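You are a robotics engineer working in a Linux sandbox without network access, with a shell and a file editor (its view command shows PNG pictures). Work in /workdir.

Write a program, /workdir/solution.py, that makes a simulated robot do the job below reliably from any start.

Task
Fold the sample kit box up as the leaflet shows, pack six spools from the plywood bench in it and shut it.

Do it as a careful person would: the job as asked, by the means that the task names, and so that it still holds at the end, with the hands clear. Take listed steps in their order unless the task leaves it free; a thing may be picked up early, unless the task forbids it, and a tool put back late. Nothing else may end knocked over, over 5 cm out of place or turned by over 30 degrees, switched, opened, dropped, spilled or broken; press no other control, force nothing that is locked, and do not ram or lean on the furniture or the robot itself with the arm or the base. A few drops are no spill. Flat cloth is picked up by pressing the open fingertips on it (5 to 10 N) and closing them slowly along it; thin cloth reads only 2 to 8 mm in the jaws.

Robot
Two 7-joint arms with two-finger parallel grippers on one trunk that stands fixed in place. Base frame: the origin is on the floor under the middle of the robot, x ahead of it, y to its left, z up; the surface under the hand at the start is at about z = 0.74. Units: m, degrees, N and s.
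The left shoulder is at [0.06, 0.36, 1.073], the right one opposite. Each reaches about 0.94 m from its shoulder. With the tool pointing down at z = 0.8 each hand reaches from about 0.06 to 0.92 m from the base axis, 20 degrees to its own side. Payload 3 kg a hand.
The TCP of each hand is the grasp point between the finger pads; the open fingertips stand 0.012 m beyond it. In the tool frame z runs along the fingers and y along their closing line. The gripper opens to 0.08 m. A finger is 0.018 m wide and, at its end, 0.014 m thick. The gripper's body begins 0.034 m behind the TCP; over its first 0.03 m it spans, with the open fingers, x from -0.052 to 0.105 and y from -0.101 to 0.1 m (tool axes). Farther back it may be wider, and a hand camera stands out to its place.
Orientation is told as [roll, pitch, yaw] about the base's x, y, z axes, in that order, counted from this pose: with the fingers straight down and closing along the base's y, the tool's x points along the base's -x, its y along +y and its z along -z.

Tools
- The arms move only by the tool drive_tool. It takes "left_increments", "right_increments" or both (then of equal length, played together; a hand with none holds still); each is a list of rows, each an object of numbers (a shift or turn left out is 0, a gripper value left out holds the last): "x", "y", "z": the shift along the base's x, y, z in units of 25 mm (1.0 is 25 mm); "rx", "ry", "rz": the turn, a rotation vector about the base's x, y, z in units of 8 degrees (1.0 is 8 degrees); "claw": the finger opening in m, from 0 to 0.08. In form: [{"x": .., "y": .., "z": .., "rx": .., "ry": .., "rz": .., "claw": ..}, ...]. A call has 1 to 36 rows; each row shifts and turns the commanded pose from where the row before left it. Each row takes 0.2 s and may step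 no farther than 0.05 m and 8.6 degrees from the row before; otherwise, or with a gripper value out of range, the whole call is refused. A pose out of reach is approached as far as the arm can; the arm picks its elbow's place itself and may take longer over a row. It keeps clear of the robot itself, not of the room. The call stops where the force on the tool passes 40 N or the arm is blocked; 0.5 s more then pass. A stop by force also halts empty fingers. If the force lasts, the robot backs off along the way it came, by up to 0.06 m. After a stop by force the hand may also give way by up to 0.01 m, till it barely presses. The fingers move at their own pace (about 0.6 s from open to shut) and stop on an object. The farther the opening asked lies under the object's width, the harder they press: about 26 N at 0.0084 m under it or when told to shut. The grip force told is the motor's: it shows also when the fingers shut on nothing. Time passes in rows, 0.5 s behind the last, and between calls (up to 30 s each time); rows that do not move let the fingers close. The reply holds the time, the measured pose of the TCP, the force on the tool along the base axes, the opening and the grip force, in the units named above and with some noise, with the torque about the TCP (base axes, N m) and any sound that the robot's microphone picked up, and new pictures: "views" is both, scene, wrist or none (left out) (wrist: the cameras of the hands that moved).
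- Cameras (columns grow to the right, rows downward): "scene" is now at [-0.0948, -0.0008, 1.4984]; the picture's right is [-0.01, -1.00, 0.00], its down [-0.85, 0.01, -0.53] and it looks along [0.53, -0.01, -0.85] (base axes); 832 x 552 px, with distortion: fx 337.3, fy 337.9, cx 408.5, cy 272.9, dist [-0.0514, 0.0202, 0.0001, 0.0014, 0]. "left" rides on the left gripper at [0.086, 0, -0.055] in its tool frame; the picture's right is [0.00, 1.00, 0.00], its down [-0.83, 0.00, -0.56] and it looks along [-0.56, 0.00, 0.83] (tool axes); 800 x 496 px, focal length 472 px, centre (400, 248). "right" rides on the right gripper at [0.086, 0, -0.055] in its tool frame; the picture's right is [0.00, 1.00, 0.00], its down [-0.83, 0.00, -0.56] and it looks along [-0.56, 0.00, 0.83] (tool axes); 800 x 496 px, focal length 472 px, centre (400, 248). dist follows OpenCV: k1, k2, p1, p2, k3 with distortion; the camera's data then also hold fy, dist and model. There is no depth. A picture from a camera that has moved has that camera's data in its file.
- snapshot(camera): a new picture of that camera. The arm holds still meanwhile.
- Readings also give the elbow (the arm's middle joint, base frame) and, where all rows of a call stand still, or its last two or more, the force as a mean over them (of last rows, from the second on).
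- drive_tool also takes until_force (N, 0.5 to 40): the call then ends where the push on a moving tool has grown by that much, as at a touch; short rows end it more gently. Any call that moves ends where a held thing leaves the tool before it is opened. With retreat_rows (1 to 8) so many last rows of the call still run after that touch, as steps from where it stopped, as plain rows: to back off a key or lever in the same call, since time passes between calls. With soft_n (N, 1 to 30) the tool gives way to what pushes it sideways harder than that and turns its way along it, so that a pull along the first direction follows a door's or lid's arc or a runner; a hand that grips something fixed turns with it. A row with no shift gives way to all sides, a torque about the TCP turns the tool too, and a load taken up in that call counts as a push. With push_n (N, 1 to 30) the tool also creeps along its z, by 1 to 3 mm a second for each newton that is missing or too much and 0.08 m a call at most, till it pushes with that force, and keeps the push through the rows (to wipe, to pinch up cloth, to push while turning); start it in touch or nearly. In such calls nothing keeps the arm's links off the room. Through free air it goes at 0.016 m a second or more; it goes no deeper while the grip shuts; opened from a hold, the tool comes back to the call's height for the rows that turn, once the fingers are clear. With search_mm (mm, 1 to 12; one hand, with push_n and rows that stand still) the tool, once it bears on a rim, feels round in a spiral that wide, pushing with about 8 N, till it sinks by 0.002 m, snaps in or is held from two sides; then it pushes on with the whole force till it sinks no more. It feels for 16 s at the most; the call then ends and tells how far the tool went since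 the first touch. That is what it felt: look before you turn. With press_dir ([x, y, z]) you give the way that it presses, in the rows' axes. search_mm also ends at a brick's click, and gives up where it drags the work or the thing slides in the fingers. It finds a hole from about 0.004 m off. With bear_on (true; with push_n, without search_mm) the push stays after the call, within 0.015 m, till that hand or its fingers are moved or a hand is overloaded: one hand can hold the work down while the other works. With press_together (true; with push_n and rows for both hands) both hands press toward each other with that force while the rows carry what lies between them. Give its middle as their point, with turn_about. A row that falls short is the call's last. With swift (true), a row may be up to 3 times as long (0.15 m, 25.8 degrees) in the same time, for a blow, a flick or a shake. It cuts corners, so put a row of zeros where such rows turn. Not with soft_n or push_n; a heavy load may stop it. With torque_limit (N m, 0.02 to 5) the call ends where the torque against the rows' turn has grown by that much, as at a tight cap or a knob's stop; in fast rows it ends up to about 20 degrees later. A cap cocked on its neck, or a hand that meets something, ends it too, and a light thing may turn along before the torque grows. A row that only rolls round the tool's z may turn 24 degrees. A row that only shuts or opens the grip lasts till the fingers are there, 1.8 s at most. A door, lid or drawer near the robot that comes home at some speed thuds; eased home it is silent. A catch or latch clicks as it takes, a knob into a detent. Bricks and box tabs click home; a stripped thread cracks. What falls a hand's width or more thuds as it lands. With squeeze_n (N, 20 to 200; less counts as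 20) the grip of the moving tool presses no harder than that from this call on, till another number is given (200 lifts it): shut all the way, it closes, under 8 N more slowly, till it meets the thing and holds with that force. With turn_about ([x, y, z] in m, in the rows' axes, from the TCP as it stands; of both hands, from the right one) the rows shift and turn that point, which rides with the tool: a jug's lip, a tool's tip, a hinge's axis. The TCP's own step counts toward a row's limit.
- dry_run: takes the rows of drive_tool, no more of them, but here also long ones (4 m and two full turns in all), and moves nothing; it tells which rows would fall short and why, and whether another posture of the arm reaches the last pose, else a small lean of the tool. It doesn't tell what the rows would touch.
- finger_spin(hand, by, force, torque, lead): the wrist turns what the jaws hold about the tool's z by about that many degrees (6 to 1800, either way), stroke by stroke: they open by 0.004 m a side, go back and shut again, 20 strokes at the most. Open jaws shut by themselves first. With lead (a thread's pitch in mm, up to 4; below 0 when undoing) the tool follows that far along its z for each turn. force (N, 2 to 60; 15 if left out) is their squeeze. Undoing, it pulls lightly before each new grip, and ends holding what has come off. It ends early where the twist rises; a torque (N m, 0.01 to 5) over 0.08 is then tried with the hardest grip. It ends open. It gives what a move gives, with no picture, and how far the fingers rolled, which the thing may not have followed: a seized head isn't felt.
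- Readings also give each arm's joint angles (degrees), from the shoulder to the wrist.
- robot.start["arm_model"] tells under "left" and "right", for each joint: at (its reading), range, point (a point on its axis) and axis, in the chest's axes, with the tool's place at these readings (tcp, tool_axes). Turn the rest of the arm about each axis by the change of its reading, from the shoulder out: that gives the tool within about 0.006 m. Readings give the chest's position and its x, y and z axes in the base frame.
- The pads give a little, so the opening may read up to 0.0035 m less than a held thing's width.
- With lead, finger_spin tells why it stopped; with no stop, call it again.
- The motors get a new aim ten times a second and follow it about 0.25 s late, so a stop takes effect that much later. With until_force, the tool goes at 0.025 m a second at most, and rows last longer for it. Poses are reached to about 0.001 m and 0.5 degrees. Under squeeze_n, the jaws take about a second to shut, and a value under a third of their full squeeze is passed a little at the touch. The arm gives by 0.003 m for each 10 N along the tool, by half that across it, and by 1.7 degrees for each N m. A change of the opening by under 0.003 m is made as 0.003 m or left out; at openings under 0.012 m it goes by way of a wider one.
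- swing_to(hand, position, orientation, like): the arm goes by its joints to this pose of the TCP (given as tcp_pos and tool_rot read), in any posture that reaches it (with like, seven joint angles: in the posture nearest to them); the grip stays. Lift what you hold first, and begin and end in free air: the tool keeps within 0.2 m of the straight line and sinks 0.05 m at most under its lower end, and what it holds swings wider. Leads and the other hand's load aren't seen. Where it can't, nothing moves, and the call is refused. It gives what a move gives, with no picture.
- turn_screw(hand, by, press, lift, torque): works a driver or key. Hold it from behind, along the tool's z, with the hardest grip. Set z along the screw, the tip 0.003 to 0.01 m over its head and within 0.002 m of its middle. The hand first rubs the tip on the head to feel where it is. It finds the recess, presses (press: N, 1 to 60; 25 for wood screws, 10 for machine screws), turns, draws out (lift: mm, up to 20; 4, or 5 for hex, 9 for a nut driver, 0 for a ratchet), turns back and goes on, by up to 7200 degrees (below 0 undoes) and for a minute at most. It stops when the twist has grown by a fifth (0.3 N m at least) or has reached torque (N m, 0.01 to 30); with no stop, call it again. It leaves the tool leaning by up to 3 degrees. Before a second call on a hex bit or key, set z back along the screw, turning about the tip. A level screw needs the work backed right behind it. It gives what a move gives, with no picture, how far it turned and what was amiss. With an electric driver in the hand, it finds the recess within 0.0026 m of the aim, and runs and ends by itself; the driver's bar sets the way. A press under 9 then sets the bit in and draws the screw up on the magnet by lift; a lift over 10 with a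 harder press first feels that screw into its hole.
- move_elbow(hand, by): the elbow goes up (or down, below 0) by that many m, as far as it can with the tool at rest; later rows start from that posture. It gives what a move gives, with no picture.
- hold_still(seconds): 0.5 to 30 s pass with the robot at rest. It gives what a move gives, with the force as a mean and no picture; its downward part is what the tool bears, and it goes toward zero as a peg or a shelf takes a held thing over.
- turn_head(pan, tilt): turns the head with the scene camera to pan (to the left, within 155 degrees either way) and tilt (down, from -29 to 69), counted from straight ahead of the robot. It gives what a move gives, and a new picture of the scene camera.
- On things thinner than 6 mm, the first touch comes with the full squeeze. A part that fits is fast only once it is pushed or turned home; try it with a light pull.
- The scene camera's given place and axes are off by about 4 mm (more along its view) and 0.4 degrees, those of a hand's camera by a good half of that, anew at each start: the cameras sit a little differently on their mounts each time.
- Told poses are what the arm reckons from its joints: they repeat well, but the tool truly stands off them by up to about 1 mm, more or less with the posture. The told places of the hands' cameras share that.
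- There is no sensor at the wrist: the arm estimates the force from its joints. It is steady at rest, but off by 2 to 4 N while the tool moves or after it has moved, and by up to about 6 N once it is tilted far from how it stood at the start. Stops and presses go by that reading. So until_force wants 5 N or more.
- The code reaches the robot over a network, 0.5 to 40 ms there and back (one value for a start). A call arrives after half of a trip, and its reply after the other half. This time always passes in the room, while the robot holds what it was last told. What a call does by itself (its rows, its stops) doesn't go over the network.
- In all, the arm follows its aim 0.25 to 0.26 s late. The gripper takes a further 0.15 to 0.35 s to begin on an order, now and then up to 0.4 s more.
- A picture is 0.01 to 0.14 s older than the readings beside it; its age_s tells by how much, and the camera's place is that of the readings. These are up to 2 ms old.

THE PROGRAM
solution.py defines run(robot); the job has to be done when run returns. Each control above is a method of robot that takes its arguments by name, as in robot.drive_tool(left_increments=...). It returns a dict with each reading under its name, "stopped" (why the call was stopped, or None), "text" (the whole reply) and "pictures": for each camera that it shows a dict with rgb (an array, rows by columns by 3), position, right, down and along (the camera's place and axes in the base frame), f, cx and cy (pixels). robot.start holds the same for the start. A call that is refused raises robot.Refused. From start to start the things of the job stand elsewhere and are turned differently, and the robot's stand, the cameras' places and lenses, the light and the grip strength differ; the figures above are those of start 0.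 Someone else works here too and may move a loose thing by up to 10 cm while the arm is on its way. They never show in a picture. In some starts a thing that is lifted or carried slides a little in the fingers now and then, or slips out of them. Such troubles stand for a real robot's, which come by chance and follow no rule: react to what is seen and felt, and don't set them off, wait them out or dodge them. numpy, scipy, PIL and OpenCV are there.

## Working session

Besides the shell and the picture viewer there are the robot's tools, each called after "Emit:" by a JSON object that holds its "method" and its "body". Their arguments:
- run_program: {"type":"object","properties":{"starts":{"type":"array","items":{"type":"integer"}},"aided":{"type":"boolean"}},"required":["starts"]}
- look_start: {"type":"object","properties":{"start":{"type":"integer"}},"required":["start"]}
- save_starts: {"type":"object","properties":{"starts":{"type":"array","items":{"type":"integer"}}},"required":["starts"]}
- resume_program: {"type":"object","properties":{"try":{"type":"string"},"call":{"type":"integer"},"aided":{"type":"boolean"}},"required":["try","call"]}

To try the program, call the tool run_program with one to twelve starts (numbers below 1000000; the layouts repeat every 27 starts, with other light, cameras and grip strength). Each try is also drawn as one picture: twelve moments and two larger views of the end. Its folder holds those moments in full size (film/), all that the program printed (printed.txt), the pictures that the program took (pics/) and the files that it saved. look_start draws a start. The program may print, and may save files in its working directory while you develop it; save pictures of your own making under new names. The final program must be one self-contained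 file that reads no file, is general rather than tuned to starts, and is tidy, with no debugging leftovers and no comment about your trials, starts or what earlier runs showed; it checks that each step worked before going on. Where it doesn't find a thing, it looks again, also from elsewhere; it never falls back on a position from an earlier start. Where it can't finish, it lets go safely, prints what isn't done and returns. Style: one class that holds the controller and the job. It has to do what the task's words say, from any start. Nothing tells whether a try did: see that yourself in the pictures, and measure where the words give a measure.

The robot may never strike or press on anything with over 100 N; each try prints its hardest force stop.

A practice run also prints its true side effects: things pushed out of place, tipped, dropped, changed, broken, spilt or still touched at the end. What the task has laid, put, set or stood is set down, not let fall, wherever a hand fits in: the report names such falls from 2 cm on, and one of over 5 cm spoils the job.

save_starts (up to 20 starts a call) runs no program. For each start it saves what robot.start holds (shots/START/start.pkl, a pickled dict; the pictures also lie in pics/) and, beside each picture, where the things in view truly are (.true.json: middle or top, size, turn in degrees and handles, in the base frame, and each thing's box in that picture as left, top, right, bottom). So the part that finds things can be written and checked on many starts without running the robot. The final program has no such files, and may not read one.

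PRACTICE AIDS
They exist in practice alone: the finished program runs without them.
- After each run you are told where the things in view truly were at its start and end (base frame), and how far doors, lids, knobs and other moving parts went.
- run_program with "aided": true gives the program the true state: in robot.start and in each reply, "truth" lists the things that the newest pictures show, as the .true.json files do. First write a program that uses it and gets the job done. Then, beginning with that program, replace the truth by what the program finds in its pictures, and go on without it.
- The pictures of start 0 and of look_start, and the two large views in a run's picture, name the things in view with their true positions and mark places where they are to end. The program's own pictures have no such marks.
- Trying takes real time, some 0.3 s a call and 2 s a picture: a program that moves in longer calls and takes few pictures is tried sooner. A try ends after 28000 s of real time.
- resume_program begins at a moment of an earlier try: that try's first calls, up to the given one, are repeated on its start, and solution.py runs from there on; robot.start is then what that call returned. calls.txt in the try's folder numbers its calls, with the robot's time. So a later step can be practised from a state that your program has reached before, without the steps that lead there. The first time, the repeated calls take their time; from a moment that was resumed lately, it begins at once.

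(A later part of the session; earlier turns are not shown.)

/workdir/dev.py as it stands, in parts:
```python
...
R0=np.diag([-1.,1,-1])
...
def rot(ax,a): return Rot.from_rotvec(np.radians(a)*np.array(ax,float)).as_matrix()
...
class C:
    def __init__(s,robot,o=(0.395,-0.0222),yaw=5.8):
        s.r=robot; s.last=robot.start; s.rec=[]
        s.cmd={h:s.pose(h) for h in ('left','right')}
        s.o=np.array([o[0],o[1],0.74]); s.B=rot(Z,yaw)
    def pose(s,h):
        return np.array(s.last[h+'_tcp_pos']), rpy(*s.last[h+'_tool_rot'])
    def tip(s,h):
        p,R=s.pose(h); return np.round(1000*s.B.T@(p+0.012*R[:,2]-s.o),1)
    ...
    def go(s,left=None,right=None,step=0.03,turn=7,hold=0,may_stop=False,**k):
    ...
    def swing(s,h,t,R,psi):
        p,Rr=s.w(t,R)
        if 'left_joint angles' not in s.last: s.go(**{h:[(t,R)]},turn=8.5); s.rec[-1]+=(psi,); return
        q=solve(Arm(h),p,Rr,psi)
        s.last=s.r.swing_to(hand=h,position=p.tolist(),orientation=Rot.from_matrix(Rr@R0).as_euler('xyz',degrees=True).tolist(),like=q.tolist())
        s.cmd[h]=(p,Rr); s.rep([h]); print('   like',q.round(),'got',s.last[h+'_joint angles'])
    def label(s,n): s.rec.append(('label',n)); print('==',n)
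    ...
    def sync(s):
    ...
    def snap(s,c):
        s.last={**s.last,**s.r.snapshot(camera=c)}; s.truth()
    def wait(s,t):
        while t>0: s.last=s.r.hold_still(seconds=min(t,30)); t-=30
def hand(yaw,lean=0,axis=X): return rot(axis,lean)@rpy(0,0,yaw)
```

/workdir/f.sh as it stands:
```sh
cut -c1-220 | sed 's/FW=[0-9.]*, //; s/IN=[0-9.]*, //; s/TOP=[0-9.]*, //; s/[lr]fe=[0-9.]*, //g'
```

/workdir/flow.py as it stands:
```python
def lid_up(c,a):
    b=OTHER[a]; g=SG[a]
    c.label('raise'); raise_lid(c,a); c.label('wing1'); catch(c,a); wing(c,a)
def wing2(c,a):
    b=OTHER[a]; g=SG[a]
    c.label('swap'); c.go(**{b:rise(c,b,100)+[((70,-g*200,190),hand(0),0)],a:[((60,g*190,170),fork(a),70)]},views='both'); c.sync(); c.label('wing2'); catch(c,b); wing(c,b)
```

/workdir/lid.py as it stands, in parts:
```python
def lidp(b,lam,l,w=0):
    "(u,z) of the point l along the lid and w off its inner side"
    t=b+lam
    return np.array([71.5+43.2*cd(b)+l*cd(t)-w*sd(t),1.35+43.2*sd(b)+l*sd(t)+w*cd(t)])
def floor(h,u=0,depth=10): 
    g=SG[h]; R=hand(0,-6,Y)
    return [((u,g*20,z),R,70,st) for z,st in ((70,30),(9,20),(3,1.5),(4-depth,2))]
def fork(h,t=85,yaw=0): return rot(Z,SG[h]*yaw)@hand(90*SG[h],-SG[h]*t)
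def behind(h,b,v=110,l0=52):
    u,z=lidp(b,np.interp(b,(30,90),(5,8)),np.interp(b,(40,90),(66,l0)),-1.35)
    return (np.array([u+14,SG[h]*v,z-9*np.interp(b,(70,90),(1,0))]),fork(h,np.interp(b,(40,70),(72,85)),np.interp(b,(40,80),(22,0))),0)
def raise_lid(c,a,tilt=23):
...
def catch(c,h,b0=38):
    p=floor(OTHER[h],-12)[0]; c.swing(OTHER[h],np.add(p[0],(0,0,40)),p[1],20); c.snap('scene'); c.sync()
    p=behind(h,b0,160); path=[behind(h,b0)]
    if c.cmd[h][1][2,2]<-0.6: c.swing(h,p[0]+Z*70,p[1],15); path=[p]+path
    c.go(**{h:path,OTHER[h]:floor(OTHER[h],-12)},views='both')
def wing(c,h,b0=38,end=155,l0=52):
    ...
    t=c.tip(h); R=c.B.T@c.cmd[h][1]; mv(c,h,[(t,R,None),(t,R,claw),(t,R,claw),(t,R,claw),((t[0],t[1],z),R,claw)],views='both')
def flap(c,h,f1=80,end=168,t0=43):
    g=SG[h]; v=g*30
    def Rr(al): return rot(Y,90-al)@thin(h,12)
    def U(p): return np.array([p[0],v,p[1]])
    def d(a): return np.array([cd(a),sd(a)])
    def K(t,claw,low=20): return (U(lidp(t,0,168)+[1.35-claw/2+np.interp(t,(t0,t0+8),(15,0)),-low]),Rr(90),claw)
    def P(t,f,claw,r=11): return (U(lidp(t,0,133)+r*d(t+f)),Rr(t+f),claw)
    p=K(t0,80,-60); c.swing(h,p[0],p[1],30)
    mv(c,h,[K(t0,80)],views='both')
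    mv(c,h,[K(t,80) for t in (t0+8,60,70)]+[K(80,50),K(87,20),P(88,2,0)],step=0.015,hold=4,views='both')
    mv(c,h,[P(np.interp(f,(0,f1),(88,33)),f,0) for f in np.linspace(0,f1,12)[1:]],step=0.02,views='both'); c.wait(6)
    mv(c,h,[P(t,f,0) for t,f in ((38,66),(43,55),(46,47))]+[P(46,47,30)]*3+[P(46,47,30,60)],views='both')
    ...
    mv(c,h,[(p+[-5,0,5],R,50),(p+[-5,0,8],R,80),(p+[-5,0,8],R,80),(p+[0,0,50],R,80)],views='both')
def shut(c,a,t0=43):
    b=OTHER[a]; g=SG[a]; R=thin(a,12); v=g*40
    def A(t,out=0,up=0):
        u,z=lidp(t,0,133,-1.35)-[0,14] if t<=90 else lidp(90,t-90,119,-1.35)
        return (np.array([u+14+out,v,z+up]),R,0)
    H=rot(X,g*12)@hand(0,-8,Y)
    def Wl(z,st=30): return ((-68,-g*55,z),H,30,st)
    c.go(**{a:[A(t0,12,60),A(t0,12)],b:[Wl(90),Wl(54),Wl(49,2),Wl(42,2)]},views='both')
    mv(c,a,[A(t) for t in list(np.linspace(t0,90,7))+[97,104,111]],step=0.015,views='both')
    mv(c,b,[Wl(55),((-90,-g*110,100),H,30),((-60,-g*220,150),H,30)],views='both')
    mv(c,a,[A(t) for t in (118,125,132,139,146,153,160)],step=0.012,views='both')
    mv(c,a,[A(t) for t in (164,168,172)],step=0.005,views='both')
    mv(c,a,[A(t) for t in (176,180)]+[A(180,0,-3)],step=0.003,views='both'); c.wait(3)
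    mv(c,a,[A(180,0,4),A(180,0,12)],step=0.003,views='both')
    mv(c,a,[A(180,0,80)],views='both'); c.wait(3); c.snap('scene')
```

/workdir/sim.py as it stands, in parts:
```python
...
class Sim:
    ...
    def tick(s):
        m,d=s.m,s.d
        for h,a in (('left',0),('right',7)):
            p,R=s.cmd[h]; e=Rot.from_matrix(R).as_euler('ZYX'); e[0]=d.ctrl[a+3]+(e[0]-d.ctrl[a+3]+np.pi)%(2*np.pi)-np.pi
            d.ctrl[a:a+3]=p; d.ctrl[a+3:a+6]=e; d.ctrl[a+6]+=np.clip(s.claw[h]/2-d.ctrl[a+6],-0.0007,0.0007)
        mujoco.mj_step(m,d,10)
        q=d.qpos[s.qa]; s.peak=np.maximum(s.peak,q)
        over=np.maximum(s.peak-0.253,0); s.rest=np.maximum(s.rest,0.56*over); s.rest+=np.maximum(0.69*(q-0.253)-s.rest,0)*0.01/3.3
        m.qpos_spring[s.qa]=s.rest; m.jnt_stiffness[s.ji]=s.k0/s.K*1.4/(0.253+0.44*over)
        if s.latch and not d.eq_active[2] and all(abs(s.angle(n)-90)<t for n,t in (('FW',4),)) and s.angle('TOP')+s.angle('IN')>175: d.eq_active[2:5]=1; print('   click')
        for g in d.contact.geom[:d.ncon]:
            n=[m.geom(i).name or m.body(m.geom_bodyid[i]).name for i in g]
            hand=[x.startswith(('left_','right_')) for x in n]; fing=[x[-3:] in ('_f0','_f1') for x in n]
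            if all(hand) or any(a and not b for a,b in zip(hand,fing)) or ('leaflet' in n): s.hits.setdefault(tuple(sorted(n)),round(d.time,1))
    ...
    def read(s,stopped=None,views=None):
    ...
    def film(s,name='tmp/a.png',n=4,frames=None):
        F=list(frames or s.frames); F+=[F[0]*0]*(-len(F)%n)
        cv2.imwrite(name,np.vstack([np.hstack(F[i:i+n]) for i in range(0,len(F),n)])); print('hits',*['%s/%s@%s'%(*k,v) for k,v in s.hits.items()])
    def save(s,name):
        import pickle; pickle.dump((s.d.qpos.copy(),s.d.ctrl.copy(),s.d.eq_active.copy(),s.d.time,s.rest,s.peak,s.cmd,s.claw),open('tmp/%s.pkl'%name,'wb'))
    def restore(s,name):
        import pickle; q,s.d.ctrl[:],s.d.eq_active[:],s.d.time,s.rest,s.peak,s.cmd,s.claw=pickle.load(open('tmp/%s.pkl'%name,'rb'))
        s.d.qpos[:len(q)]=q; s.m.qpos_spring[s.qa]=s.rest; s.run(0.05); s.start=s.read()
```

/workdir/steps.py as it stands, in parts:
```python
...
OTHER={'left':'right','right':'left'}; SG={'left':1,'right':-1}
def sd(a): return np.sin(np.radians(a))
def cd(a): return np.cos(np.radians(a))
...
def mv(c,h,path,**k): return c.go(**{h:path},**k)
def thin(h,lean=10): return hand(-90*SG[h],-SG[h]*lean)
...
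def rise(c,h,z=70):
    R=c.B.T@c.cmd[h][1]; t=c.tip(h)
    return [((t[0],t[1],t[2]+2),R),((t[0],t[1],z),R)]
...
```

View /workdir/tmp/a.png

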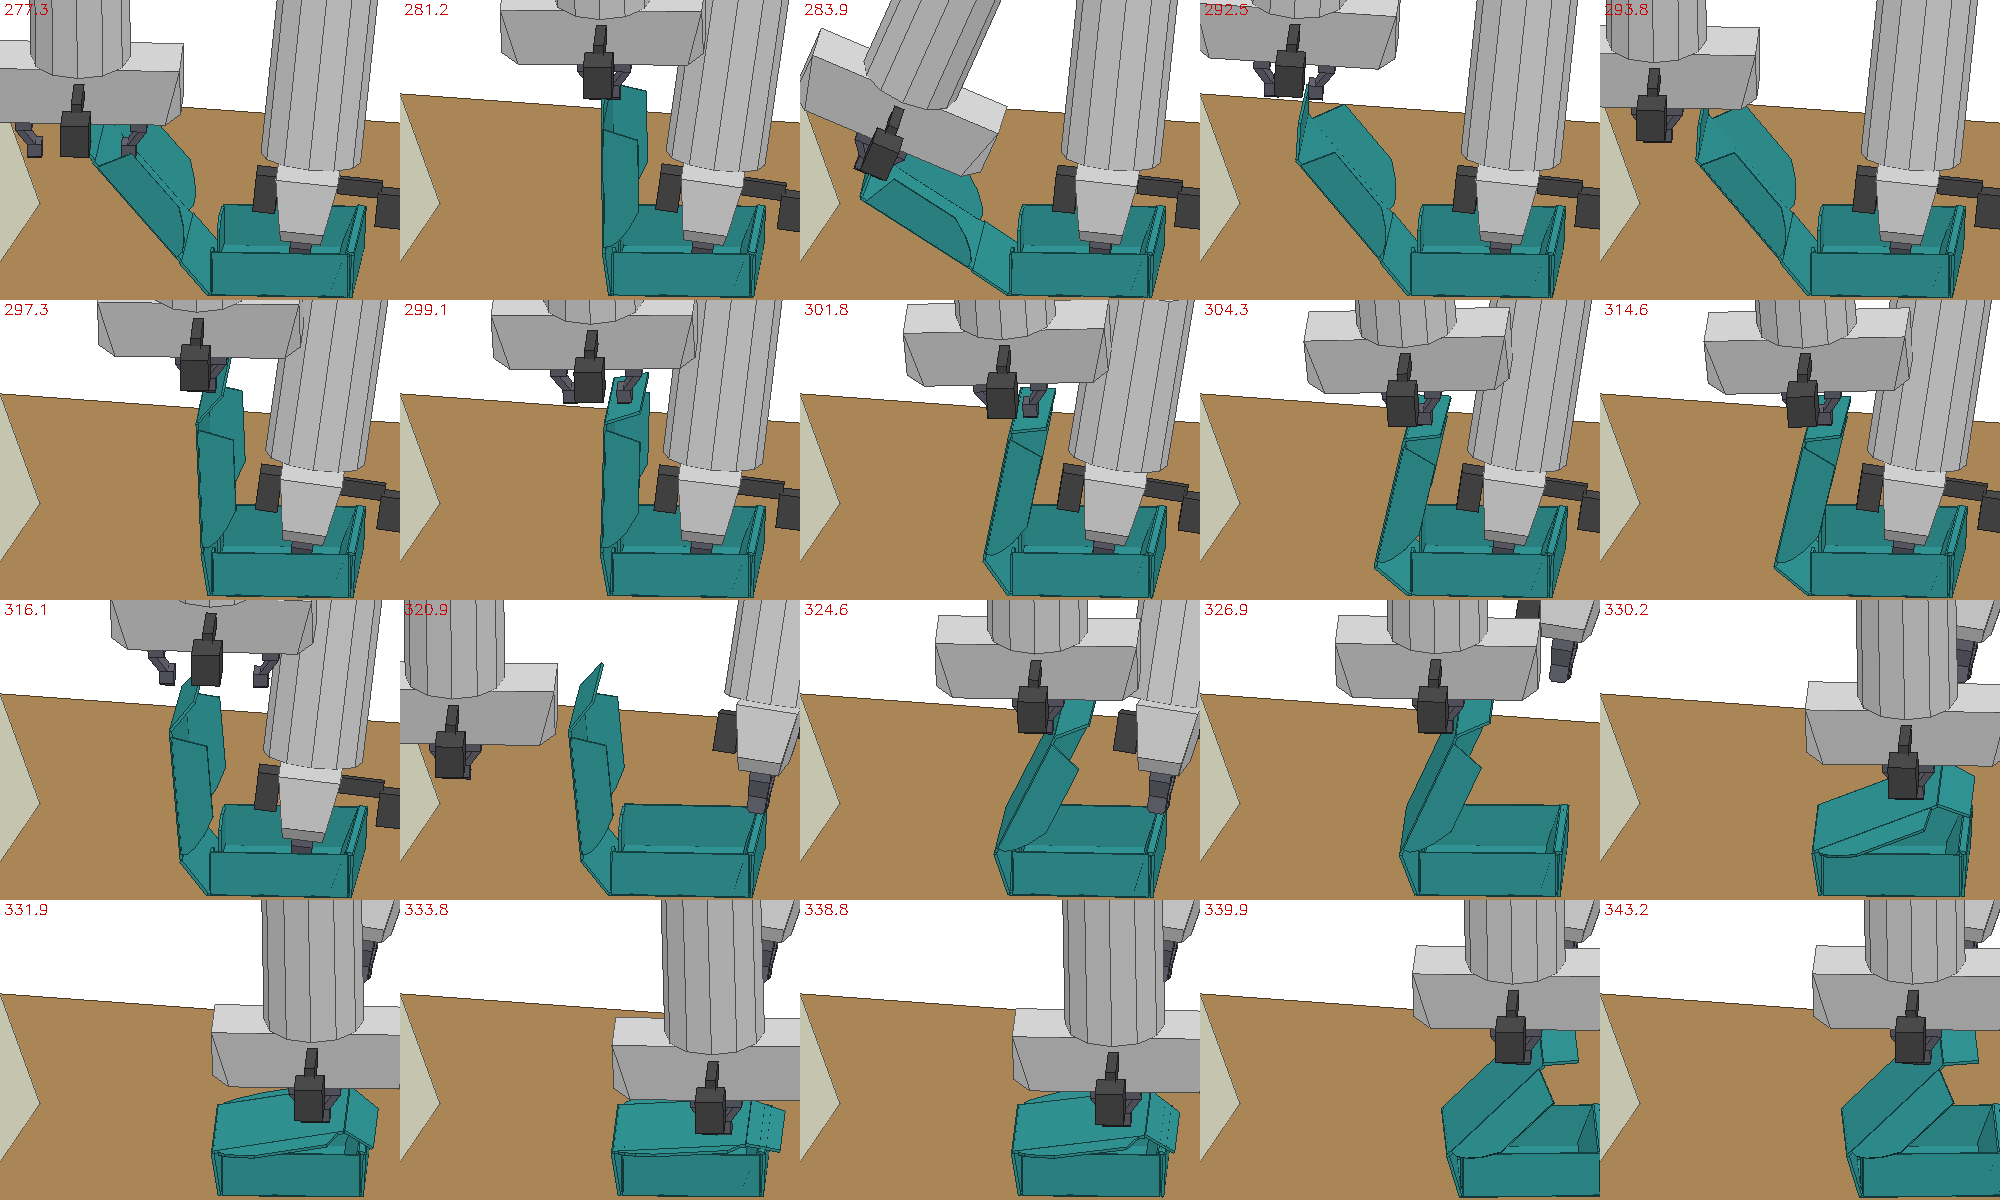

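```bash
cd /workdir && python3 - <<'EOF'
s=open('lid.py').read()
i=s.index('def flap('); j=s.index('def shut(')
s=s[:i]+'''def clamp(c,a,t0=38):
    "the open fork lifts the lid by its flat wing and grips it upright"
    g=SG[a]
    def K(t,gap,v=98):
        u,z=lidp(t,0,108,-1.35); return (np.array([u-gap/2,g*v,z-9*np.interp(t,(70,86),(1,0))]),fork(a),gap)
    if c.cmd[a][1][2,2]<-0.6: p=K(t0,80,165); c.swing(a,p[0]+Z*50,p[1],15)
    mv(c,a,[K(t0,80,160),K(t0,80)],views='both')
    p=(np.array([79,g*98,151.]),fork(a),0)
    mv(c,a,[K(t,80) for t in np.linspace(t0,70,5)]+[K(78,50),K(85,20),p],step=0.012,hold=4,views='both')
def flap(c,h,end=168):
    v=-SG[h]*64; R=thin(h,12); H=np.array([79,177.])
    def U(p): return np.array([p[0],v,p[1]])
    def d(a): return np.array([cd(a),sd(a)])
    def on(f,r): return H+r*d(90+f)+1.35*d(f)
    def A(f,r,gap=0,out=0,up=0): return (U(on(f,r)+[14+gap/2+out,up]),R,gap)
    p=A(0,28,0,10,45); c.swing(h,p[0],p[1],30)
    mv(c,h,[A(0,28,0,10)],views='both')
    mv(c,h,[A(f,r,gap) for f,r,gap in ((12,28,0),(25,28,0),(38,29,10),(50,30,20))],step=0.004,views='both')
    mv(c,h,[A(f,r,gap) for f,r,gap in ((62,31,30),(74,33,40),(85,34,40))],step=0.004,views='both')
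    def B(f,r,clear):
        p=on(f,r); gap=H[0]+1.35+clear-p[0]; return (U(p+[gap/2,-1]),R,gap)
    mv(c,h,[B(100,22,14),B(110,22,10),B(120,23,6),B(130,23,2)],step=0.003,views='both')
    mv(c,h,[B(140,23,0),B(155,23,0),B(end,23,0)],step=0.002,hold=3,views='both'); c.wait(10); c.snap('scene')
    p=B(end,23,0)[0]
    mv(c,h,[(p+[-15,0,5],R,50),(p+[-25,0,8],R,80),(p+[-25,0,8],R,80),(p+[-25,0,50],R,80)],views='both')
'''+s[j:]
s=s.replace("u,z=lidp(t,0,133,-1.35)-[0,14] if t<=90 else lidp(90,t-90,119,-1.35)","u,z=lidp(t,0,133,-1.35)-[0,20] if t<=90 else lidp(90,t-90,np.interp(t,(90,180),(113,125)),-1.35)")
s=s.replace("floor(OTHER[h],-12)","floor(OTHER[h],-28)")
open('lid.py','w').write(s)
open('flow.py','w').write('''def lid_up(c,a):
    b=OTHER[a]; g=SG[a]
    c.label('raise'); raise_lid(c,a); c.label('wing1'); catch(c,a); wing(c,a)
def wing2(c,b):
    a=OTHER[b]; g=SG[b]
    c.label('swap'); c.go(**{b:rise(c,b,100)+[((70,g*200,190),hand(0),0)],a:[((60,-g*190,170),fork(a),70)]},views='both')
    p=floor(a,-28)[0]; c.swing(a,np.add(p[0],(0,0,40)),p[1],20); c.snap('scene'); c.sync(); mv(c,a,floor(a,-28))
    c.label('clamp'); clamp(c,b); mv(c,a,rise(c,a,70)+[((-60,-g*40,150),hand(0),0),((-50,-g*20,260),hand(0),0)],views='both')
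    c.label('flap'); flap(c,a)
    c.label('wing2'); mv(c,a,[((-60,-g*20,250),thin(a,12),70)]); c.swing(a,np.add(p[0],(-10,0,70)),p[1],20); c.snap('scene'); c.sync(); mv(c,a,floor(a,-28))
    t=c.tip(b); R=fork(b); mv(c,b,[(t,R,80),(t+[40,0,-5],R,80),((165,g*98,100),R,80),((165,g*160,100),R,80),behind(b,38,160),behind(b,38)],views='both')
    wing(c,b)
''')
EOF
cat > t4.py <<'EOF'
from sim import *
from arm import *
import pickle
for f in 'dev steps lid flow'.split(): exec(open(f+'.py').read())
s=Sim(mu=float(sys.argv[1]),muf=float(sys.argv[2])); s.view=(-80,15); s.zoom=1000; s.at=(90,0,120)
if len(sys.argv)>3:
    s.restore('front'); c=C(s); c.sync(); c.go(right=[((60,-180,150),hand(90),0)]); lid_up(c,'right'); s.save('wing1'); s.frames=[]
s.restore('wing1'); c=C(s); c.sync()
try:
    wing2(c,'left'); s.save('flap')
    c.label('shut'); c.go(right=rise(c,'right',90),left=[((100,200,220),fork('left'),0),((200,150,220),thin('left',12),0)]); c.sync(); shut(c,'left')
finally: s.film(n=6); pickle.dump(c.rec,open('tmp/rec.pkl','wb'))
EOF
time python3 t4.py 0.5 1.0 new | sh f.sh | sed -n '/== swap/,$p' | sed 's/[lr]be=[0-9.]*, //g'
```

```text
== swap
t240.1 l tip[ 70.2 199.3 181. ] F[0.1 0.1 0. ] o0.0 r tip[  60. -190.  170.] F[ 0. -0. -0.] o70.0  
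    BOX [0.3946, -0.0119, 0.7413] -76.62 t0.0, BW=49.8, ls=92.2, rlw=74.8, rs=91.3
t243.6 r tip[-28. -20. 110.] F[-0.1  0.1 -0. ] o70.0  
    BOX [0.3946, -0.0119, 0.7413] -76.62 t0.0, BW=49.6, ls=92.2, rlw=74.8, rs=91.3
t247.1 r tip[-28. -20.   3.] F[ 0.1 -0.  25.2] o70.0  
== clamp
t250.4 l tip[151.6 164.3 125.3] F[ 0.  0. -0.] o0.0  
t251.9 l tip[151.6  97.3  75.3] F[-0.  0.  0.] o80.0  
    BOX [0.3945, -0.0119, 0.7412] -76.62 t0.1, BW=49.4, ls=92.2, rlw=74.8, rs=91.3
t255.6 l tip[ 79.2  96.3 141.8] F[ 0.1 -4.8 -0.4] o2.4  
    BOX [0.3947, -0.0125, 0.7412] -76.91 t0.1, BW=81.2, LID=8.3, ls=92.0, rlw=74.8, rs=91.5
t258.3 r tip[-50. -20. 260.] F[0. 0. 0.] o0.0  
    BOX [0.3935, -0.0115, 0.7415] -76.27 t0.2, BW=80.2, LID=8.5, ls=92.2, rlw=74.9, rs=91.3
== flap
t261.0 r tip[104.4  64.  250. ] F[0.1 0.  0. ] o0.0  
t261.9 r tip[104.4  64.  205. ] F[ 0. -0. -0.] o0.0  
    BOX [0.3913, -0.0105, 0.7416] -75.46 t0.2, BW=78.8, LID=8.5, llw=-1.0, ls=92.2, rlw=75.0, rs=91.1
t264.0 r tip[ 82.1  65.1 200.2] F[6.  5.5 7.9] o19.0  
    BOX [0.4021, 0.0032, 0.7416] -83.24 t0.2, BW=87.3, FLAP=14.2, LID=12.5, llw=5.1, ls=92.2, rlw=74.9, rs=90.7
t265.7 r tip[ 79.6  64.8 184.8] F[2.3 4.1 9.8] o39.6  
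    BOX [0.4045, 0.0021, 0.7413] -83.19 t0.1, BW=87.3, FLAP=61.2, LID=13.0, llw=5.2, ls=92.2, rlw=74.5, rs=89.8
t268.0 r tip[ 69.8  64.  169.9] F[-7.5  0.1 21.5] o23.1  
    BOX [0.403, 0.0005, 0.7413] -83.0 t0.1, BW=67.3, FLAP=79.2, LID=38.6, llw=5.1, ls=92.2, rlw=74.1, rs=89.2
t270.5 r tip[ 75.   62.5 160.4] F[-7.7 -7.2 18.5] o10.4  
    BOX [0.434, -0.0122, 0.7467] -71.33 t3.4, BW=71.8, FLAP=139.3, LID=36.7, llw=-6.8, ls=92.2, rlw=74.0, rs=89.3
    BOX [0.4317, -0.0082, 0.7447] -72.36 t2.1, BW=75.0, FLAP=145.3, LID=32.7, llw=-5.5, ls=92.2, rlw=73.9, rs=88.6
t282.3 r tip[ 51.6  64.  203.8] F[0. 0. 0.] o80.0  
    BOX [0.4144, -0.0049, 0.7422] -76.72 t0.6, BW=78.4, FLAP=88.8, LID=23.7, llw=-0.8, ls=92.2, rlw=73.9, rs=88.3
== wing2
t283.8 r tip[-60. -20. 250.] F[-0.1 -0.1 -0. ] o70.0  
t286.5 r tip[-38. -20. 140.] F[ 0.  0. -0.] o70.0  
    BOX [0.4109, -0.0048, 0.7419] -77.21 t0.4, BW=77.0, FLAP=88.8, LID=24.2, ls=92.2, rlw=73.9, rs=88.3
t290.2 r tip[-28.  -19.7   3. ] F[ 0.1  1.4 25.2] o70.0  
t293.7 l tip[168.6 109.3  54.3] F[-0. -0.  0.] o0.0  
    BOX [0.4096, -0.006, 0.7412] -78.1 t0.0, BW=51.3, FLAP=88.8, LID=14.9, ls=91.9, rlw=74.0, rs=88.6
t296.2 l tip[ 80.3 109.3  86.7] F[ 2.6  0.4 -1.2] o-0.2  
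    BOX [0.4095, -0.006, 0.7412] -78.03 t0.1, BW=83.5, FLAP=89.2, LID=21.6, llw=4.7, ls=91.9, rlw=74.0, rs=88.5
t299.8 l tip[66.6 94.2 85.9] F[ 3.9  5.1 -4.3] o39.4  
    BOX [0.4095, -0.0062, 0.7413] -77.96 t0.1, BW=86.0, FLAP=89.1, LID=16.9, llw=80.8, ls=92.0, rlw=74.0, rs=88.7
t302.1 l tip[62.5 76.5 86.6] F[ 2.3 12.2 -2.3] o21.5  
    BOX [0.4102, -0.008, 0.7413] -78.05 t0.1, BW=81.7, FLAP=89.1, LID=20.4, llw=126.0, ls=91.9, rlw=73.9, rs=88.8
t304.2 l tip[67.4 70.7 87.7] F[ 3.1 15.6  0.8] o14.3  
    BOX [0.4115, -0.0078, 0.7412] -78.66 t0.1, BW=80.9, FLAP=89.1, LID=20.0, llw=149.0, ls=92.0, rlw=73.9, rs=88.7
    BOX [0.4114, -0.0079, 0.7412] -78.73 t0.1, BW=81.0, FLAP=89.1, LID=20.0, llw=150.1, ls=91.9, rlw=74.0, rs=88.8
t312.2 l tip[ 76.6 133.9  87.4] F[-0. -0. -0.] o80.0  
    BOX [0.4111, -0.0065, 0.7412] -78.45 t0.0, BW=51.4, FLAP=89.1, LID=14.7, llw=90.7, ls=91.9, rlw=74.0, rs=88.8
== shut
t318.9 l tip[200.1 149.2 211. ] F[-0. -0.  0.] o0.0 r tip[-28.1 -20.7  90. ] F[ 0. -0.  0.] o70.0  
t322.2 l tip[228.1  39.4  95.8] F[ 5.3  0.4 11.8] o0.0 r tip[-68.5 -55.4  50.9] F[-2.3 -0.7 25.1] o29.3  
    BOX [0.4114, -0.0064, 0.7412] -78.1 t0.1, BW=14.3, FLAP=106.6, LID=57.3, llw=90.7, ls=91.9, rlw=73.9, rs=90.8
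t325.9 l tip[ 45.6  39.2 144.1] F[ 0.8  0.1 -0.2] o-0.1  
    BOX [0.4114, -0.0062, 0.7413] -78.08 t0.2, BW=74.8, FLAP=89.2, LID=42.9, llw=90.7, ls=91.9, rlw=73.9, rs=91.1
t328.2 r tip[ -60. -220.  150.] F[ 0.  -0.1 -0. ] o30.0  
    BOX [0.4073, -0.0077, 0.7413] -77.14 t0.0, BW=71.6, FLAP=89.2, LID=44.9, llw=90.7, ls=91.8, rlw=73.9, rs=91.1
t331.5 l tip[-29.4  38.8  81. ] F[-2.8 -1.9  6.4] o0.5  
    BOX [0.3995, -0.0082, 0.7413] -76.46 t0.0, BW=86.2, FLAP=88.5, LID=75.7, llw=89.8, ls=92.1, rlw=14.2, rs=92.3
t333.2 l tip[-37.1  38.9  56.4] F[-0.9 -1.4  6.4] o0.2  
    BOX [0.3984, -0.0081, 0.7413] -76.48 t0.0, BW=87.7, FLAP=99.2, LID=87.3, llw=89.7, ls=92.2, rlw=-2.0, rs=92.3
t335.1 l tip[-39.4  39.6  46.8] F[-0.2  1.8 36.4] o0.0  
    BOX [0.3971, -0.0076, 0.7412] -76.49 t0.1, BW=88.5, FLAP=99.8, LID=91.4, llw=90.2, ls=92.1, rlw=-7.1, rs=91.1
t340.1 l tip[-39.4  39.4  50.4] F[-0.2  0.9  4.1] o0.0  
    BOX [0.397, -0.0079, 0.7413] -76.52 t0.0, BW=88.4, FLAP=100.0, LID=89.8, llw=90.4, ls=91.9, rlw=-6.7, rs=88.5
t341.2 l tip[-39.4  39.2 117.4] F[-0.1  0.1  1.5] o0.0  
    BOX [0.3706, -0.014, 0.7413] -74.75 t0.0, BW=85.7, FLAP=89.1, LID=54.5, llw=90.4, ls=91.9, rlw=42.8, rs=92.4
    BOX [0.3707, -0.014, 0.7413] -74.75 t0.0, BW=85.7, FLAP=89.1, LID=54.6, llw=90.4, ls=91.9, rlw=42.8, rs=92.4
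hits left_body/right_body@185.8 FLAP/right_wrist@295.7 FLAP/left_body@320.2
real	0m40.754s
user	0m40.467s
sys	0m0.271s
```

View /workdir/tmp/a.png

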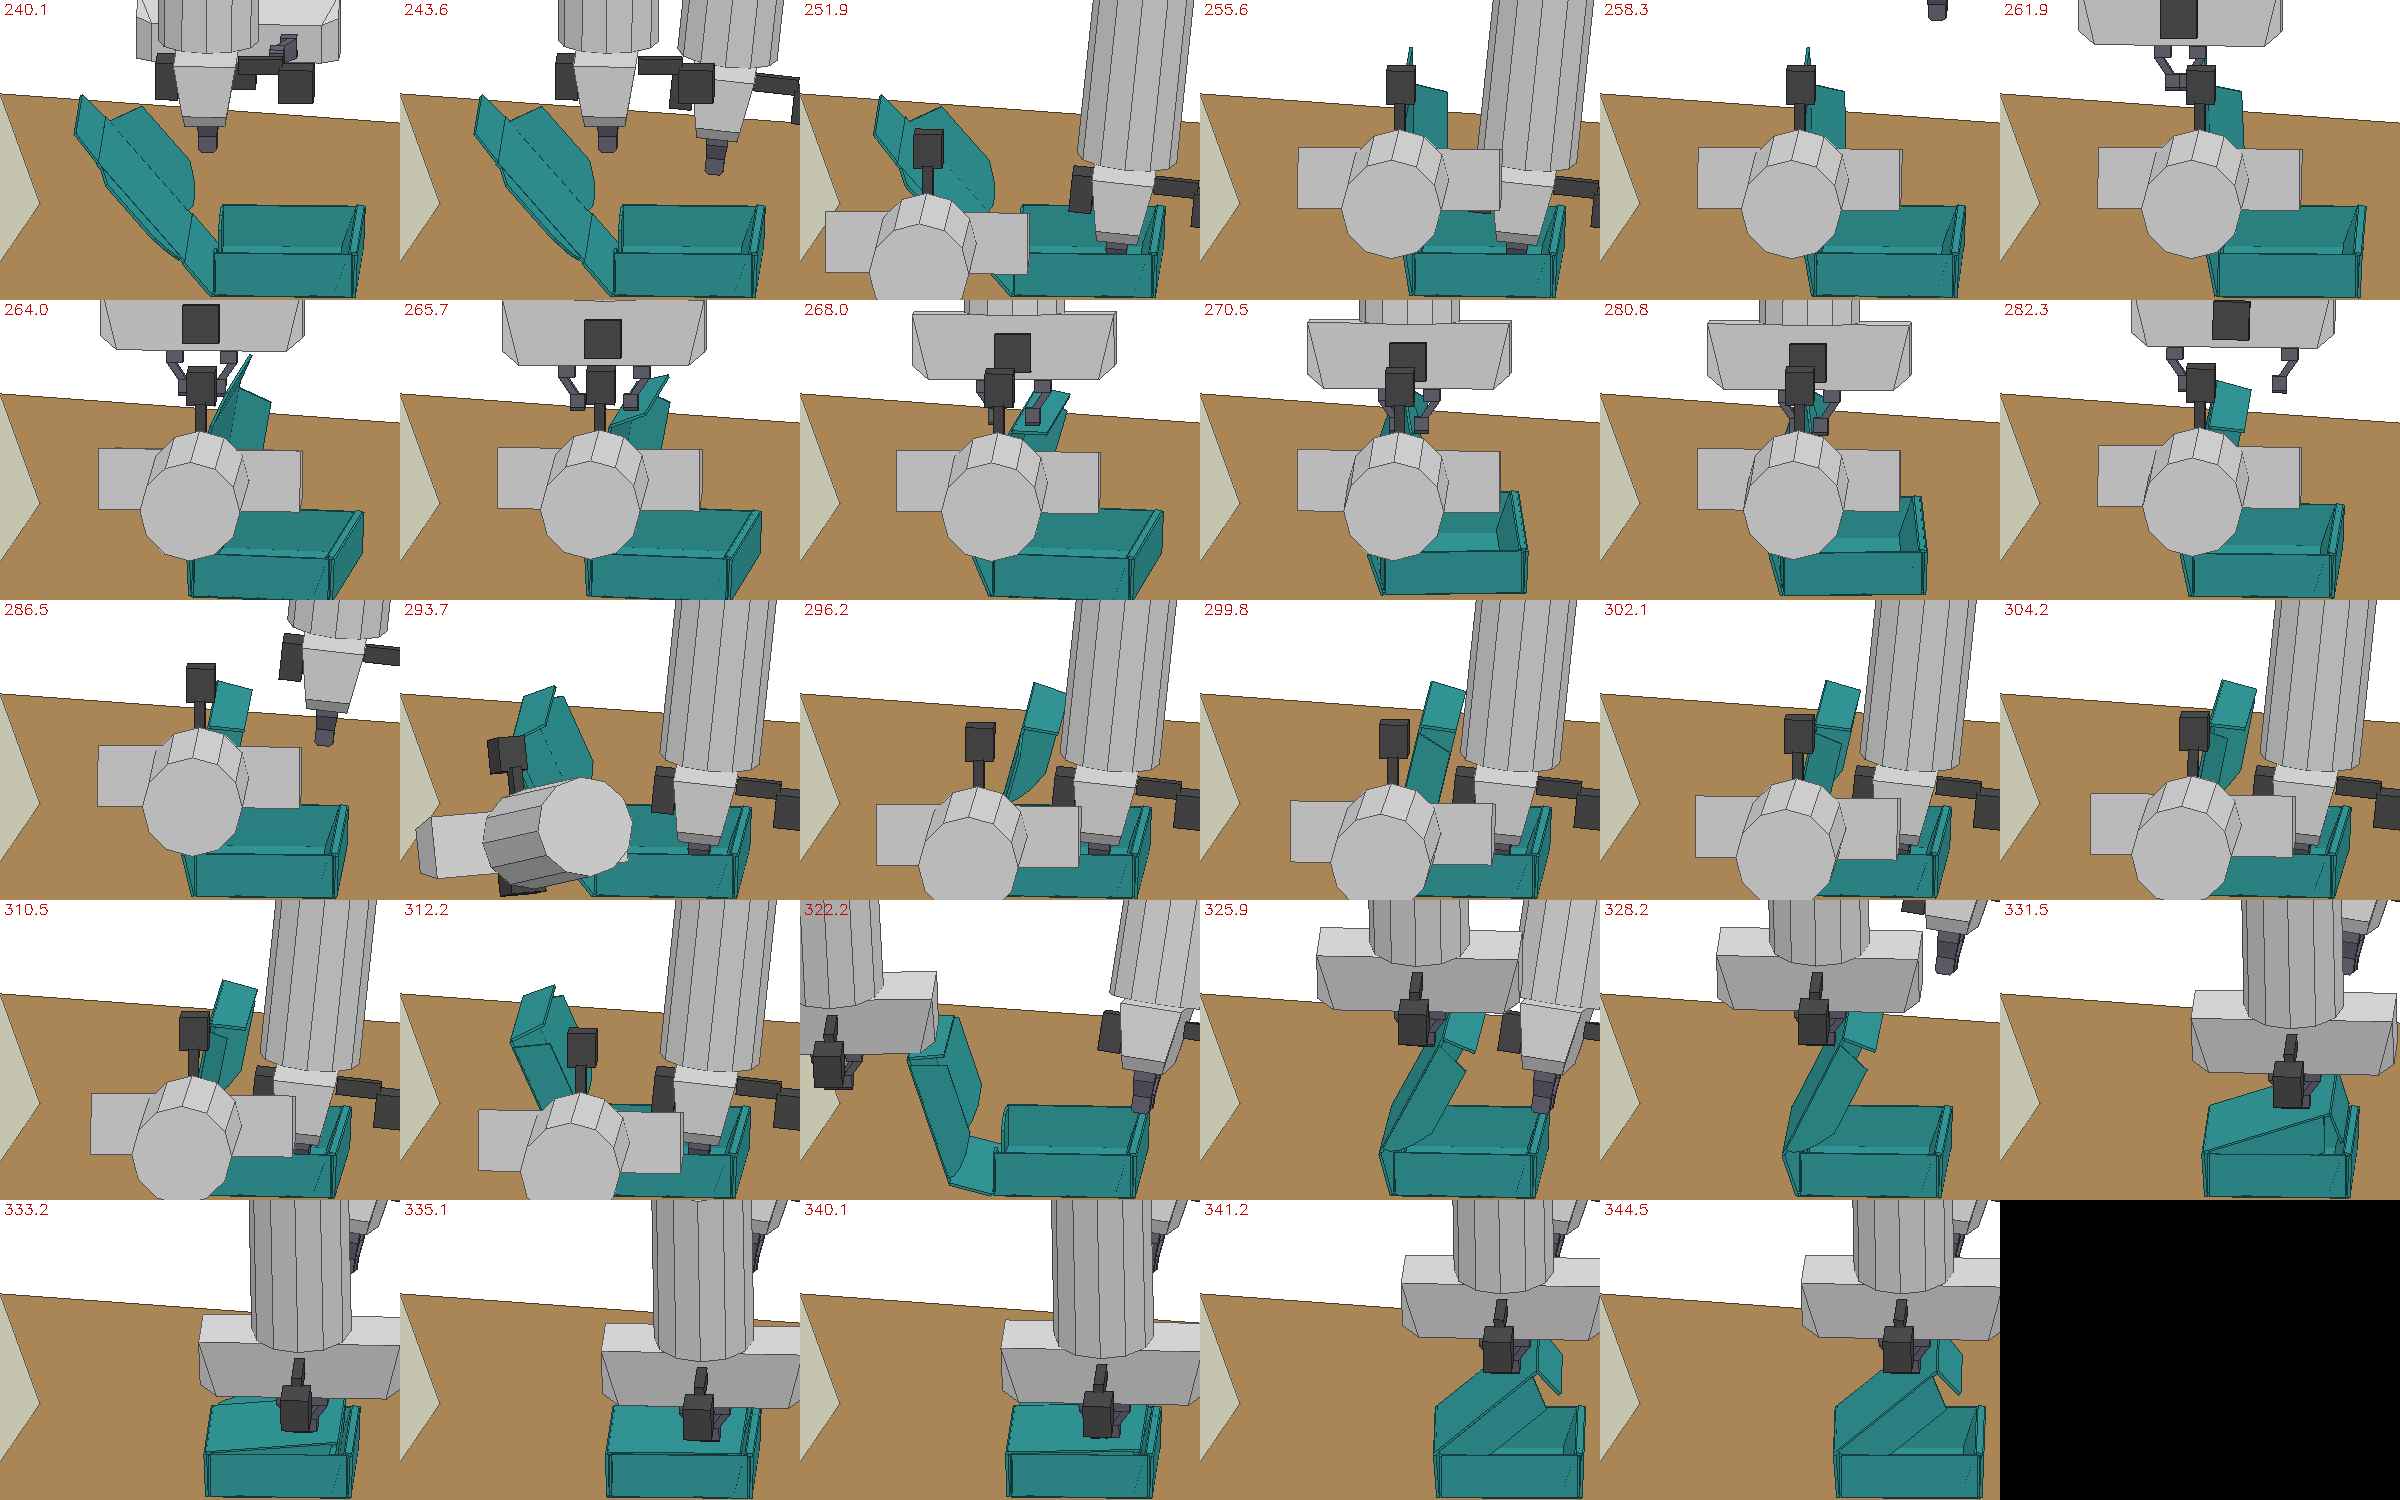

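```bash
cd /workdir && python3 - <<'EOF'
s=open('sim.py').read()
s=s.replace("np.clip(s.claw[h]/2-d.ctrl[a+6],-0.0007,0.0007)","np.clip((s.claw[h]/2 if s.claw[h]>0 else -0.0042+max(0,d.joint(h+'_f0').qpos[0]))-d.ctrl[a+6],-0.0007,0.0007)")
open('sim.py','w').write(s)
s=open('dev.py').read()
s=s.replace("        s.o=np.array([o[0],o[1],0.74]); s.B=rot(Z,yaw)\n","        if hasattr(robot,'cmd'): s.cmd={h:(p.copy(),R@R0) for h,(p,R) in robot.cmd.items()}\n        s.o=np.array([o[0],o[1],0.74]); s.B=rot(Z,yaw)\n",1)
open('dev.py','w').write(s)
EOF
time python3 t4.py 0.5 1.0 | sh f.sh | sed -n '/== clamp/,$p' | sed 's/[lr]be=[0-9.]*, //g; s/[lr]s=[0-9.]*,*//g'
```

```text
== clamp
t250.4 l tip[151.5 165.  134.4] F[ 0.  0. -0.] o-2.1  
t251.9 l tip[151.5  98.   84.4] F[-0.  0.  0.] o80.0  
    BOX [0.3946, -0.0117, 0.7412] -76.61 t0.1, BW=49.3,  rlw=73.5, 
t255.6 l tip[ 78.9  97.5 151.2] F[-0.2 -2.7  0.9] o0.4  
    BOX [0.3946, -0.0114, 0.7412] -76.51 t0.1, BW=80.2, LID=9.6,  rlw=73.5, 
t258.3 r tip[-50. -20. 260.] F[0. 0. 0.] o-2.1  
    BOX [0.3964, -0.005, 0.7413] -75.29 t0.0, BW=81.5, LID=8.5, llw=-1.3,  rlw=73.5, 
== flap
t261.0 r tip[104.4  64.  250. ] F[0.1 0.  0. ] o-2.1  
t261.9 r tip[104.4  64.  205. ] F[ 0. -0. -0.] o-2.1  
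    BOX [0.3964, -0.005, 0.7413] -75.35 t0.0, BW=81.6, LID=8.4, llw=-1.2,  rlw=73.5, 
t264.0 r tip[ 82.2  64.7 199.4] F[6.8 3.4 5.8] o18.9  
    BOX [0.3876, -0.0005, 0.7415] -79.73 t0.1, BW=81.8, FLAP=40.4, LID=8.4, llw=2.6,  rlw=73.8, 
t265.7 r tip[ 79.5  64.1 184.1] F[1.4 0.7 7.8] o39.8  
    BOX [0.3816, 0.0026, 0.7413] -82.87 t0.0, BW=80.1, FLAP=79.6, LID=9.9, llw=5.9,  rlw=73.6, 
t268.0 r tip[ 71.1  64.2 167.4] F[-1.2  0.8 14.4] o22.0  
    BOX [0.3809, 0.0029, 0.7413] -82.41 t0.1, BW=77.7, FLAP=126.9, LID=12.4, llw=5.7,  rlw=73.6, 
t270.5 r tip[ 75.3  63.6 157.8] F[-6.1 -2.  11.4] o9.2  
    BOX [0.3792, -0.0006, 0.7416] -79.48 t0.2, BW=67.7, FLAP=160.7, LID=22.2, llw=2.8,  rlw=73.0, 
    BOX [0.3798, -0.0017, 0.7413] -78.98 t0.1, BW=67.4, FLAP=161.5, LID=22.6, llw=2.3,  rlw=72.8, 
t282.3 r tip[ 51.6  64.  203.8] F[0. 0. 0.] o80.0  
    BOX [0.3837, -0.0017, 0.7413] -79.22 t0.0, BW=74.3, FLAP=101.5, LID=15.7, llw=2.5,  rlw=72.8, 
== wing2
t283.8 r tip[-60. -20. 250.] F[-0.1 -0.1 -0. ] o70.0  
t286.5 r tip[-38. -20. 140.] F[ 0.  0. -0.] o70.0  
    BOX [0.3872, -0.0037, 0.7413] -77.38 t0.0, BW=74.5, FLAP=101.7, LID=15.4, llw=0.7,  rlw=73.0, 
t290.2 r tip[-26.7 -21.7   3. ] F[ 6.6 -8.3 25.3] o70.1  
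t293.7 l tip[168.4 110.   63.3] F[-0. -0.  0.] o-2.1  
    BOX [0.3879, -0.0005, 0.7412] -74.66 t0.1, BW=50.0, FLAP=101.6, LID=5.0,  rlw=73.1, 
t296.2 l tip[ 80.  110.1  95.8] F[ 1.9  0.5 -1.3] o-2.1  
    BOX [0.3876, -0.0004, 0.7412] -74.57 t0.1, BW=84.5, FLAP=101.7, LID=11.1, llw=5.0,  rlw=73.1, 
t299.8 l tip[66.5 95.7 94.8] F[ 4.4  9.  -4.8] o39.3  
    BOX [0.3874, -0.0014, 0.7428] -74.47 t1.3, BW=90.8, FLAP=101.8, LID=12.4, llw=86.0,  rlw=73.1, 
t302.1 l tip[63.2 80.9 95.6] F[ 7.3 30.1 -2.8] o20.7  
    BOX [0.3902, -0.0092, 0.7435] -77.42 t1.5, BW=91.0, FLAP=101.2, LID=13.6, llw=102.5,  rlw=73.0, 
t304.2 l tip[67.8 72.9 94.8] F[ 5.9 23.  -4.9] o11.3  
    BOX [0.3929, -0.0136, 0.7432] -82.26 t1.2, BW=90.8, FLAP=101.5, LID=13.1, llw=95.5,  rlw=73.1, 
    BOX [0.3928, -0.0137, 0.7432] -82.36 t1.1, BW=90.8, FLAP=101.3, LID=13.0, llw=96.0,  rlw=73.1, 
t312.2 l tip[ 76.5 134.6  96.5] F[ 0. -0. -0.] o80.0  
    BOX [0.3896, -0.0114, 0.7412] -81.05 t0.0, BW=50.5, FLAP=101.1, LID=4.8, llw=56.2,  rlw=73.0, 
== shut
t318.9 l tip[200. 150. 220.] F[-0. -0.  0.] o-2.1 r tip[-28.6 -21.3  90. ] F[0. 0. 0.] o70.0  
t322.2 l tip[227.4  40.1 101.2] F[0.9 0.2 2. ] o-2.1 r tip[-67.5 -55.2  51.1] F[ 2.5  0.2 25.7] o29.2  
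    BOX [0.3897, -0.011, 0.7413] -81.07 t0.2, BW=47.7, FLAP=125.3, LID=5.8, llw=56.1,  rlw=73.0, 
t325.9 l tip[ 45.6  40.  153.3] F[1.4 0.  0.3] o-2.1  
    BOX [0.389, -0.0114, 0.743] -81.11 t1.5, BW=90.7, FLAP=101.7, LID=17.8, llw=56.1,  rlw=73.0, 
t328.2 r tip[ -60. -220.  150.] F[ 0.  -0.1 -0. ] o30.0  
    BOX [0.2514, -0.0823, 0.7413] -61.14 t0.0, BW=50.5, FLAP=101.5, LID=4.9, llw=56.1,  rlw=73.3, 
t331.5 l tip[-29.   40.   87.8] F[0.1 0.2 0.3] o-2.1  
    BOX [0.1984, -0.1406, 0.7589] -49.97 t14.2, BW=48.6, FLAP=105.2, LID=4.5, llw=56.1,  rlw=73.3, 
t333.2 l tip[-37.   40.   63.2] F[0.2 0.2 0.2] o-2.1  
    BOX [0.187, -0.1541, 0.7731] -48.12 t26.5, BW=49.1, FLAP=104.6, LID=4.6, llw=56.0,  rlw=73.3, 
t335.1 l tip[-39.5  40.   42.9] F[0.2 0.2 0.1] o-2.1  
    BOX [0.1843, -0.1603, 0.7828] -47.05 t35.4, BW=49.5, FLAP=103.2, LID=4.7, llw=56.0,  rlw=73.3, 
t340.1 l tip[-39.5  40.   57.9] F[0. 0. 0.] o-2.1  
    BOX [0.1808, -0.1636, 0.7752] -47.06 t28.3, BW=48.8, FLAP=101.7, LID=4.2, llw=56.0,  rlw=73.3, 
t341.2 l tip[-39.5  40.  125.9] F[ 0. -0.  0.] o-2.1  
    BOX [0.174, -0.1699, 0.7413] -47.06 t0.0, BW=50.5, FLAP=101.7, LID=4.8, llw=56.0,  rlw=73.3, 
    BOX [0.174, -0.1699, 0.7413] -47.06 t0.0, BW=50.9, FLAP=101.7, LID=4.8, llw=56.0,  rlw=73.3, 
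hits FLAP/right_wrist@297.8 FLAP/left_body@320.3
real	0m25.654s
user	0m25.597s
sys	0m0.176s
```

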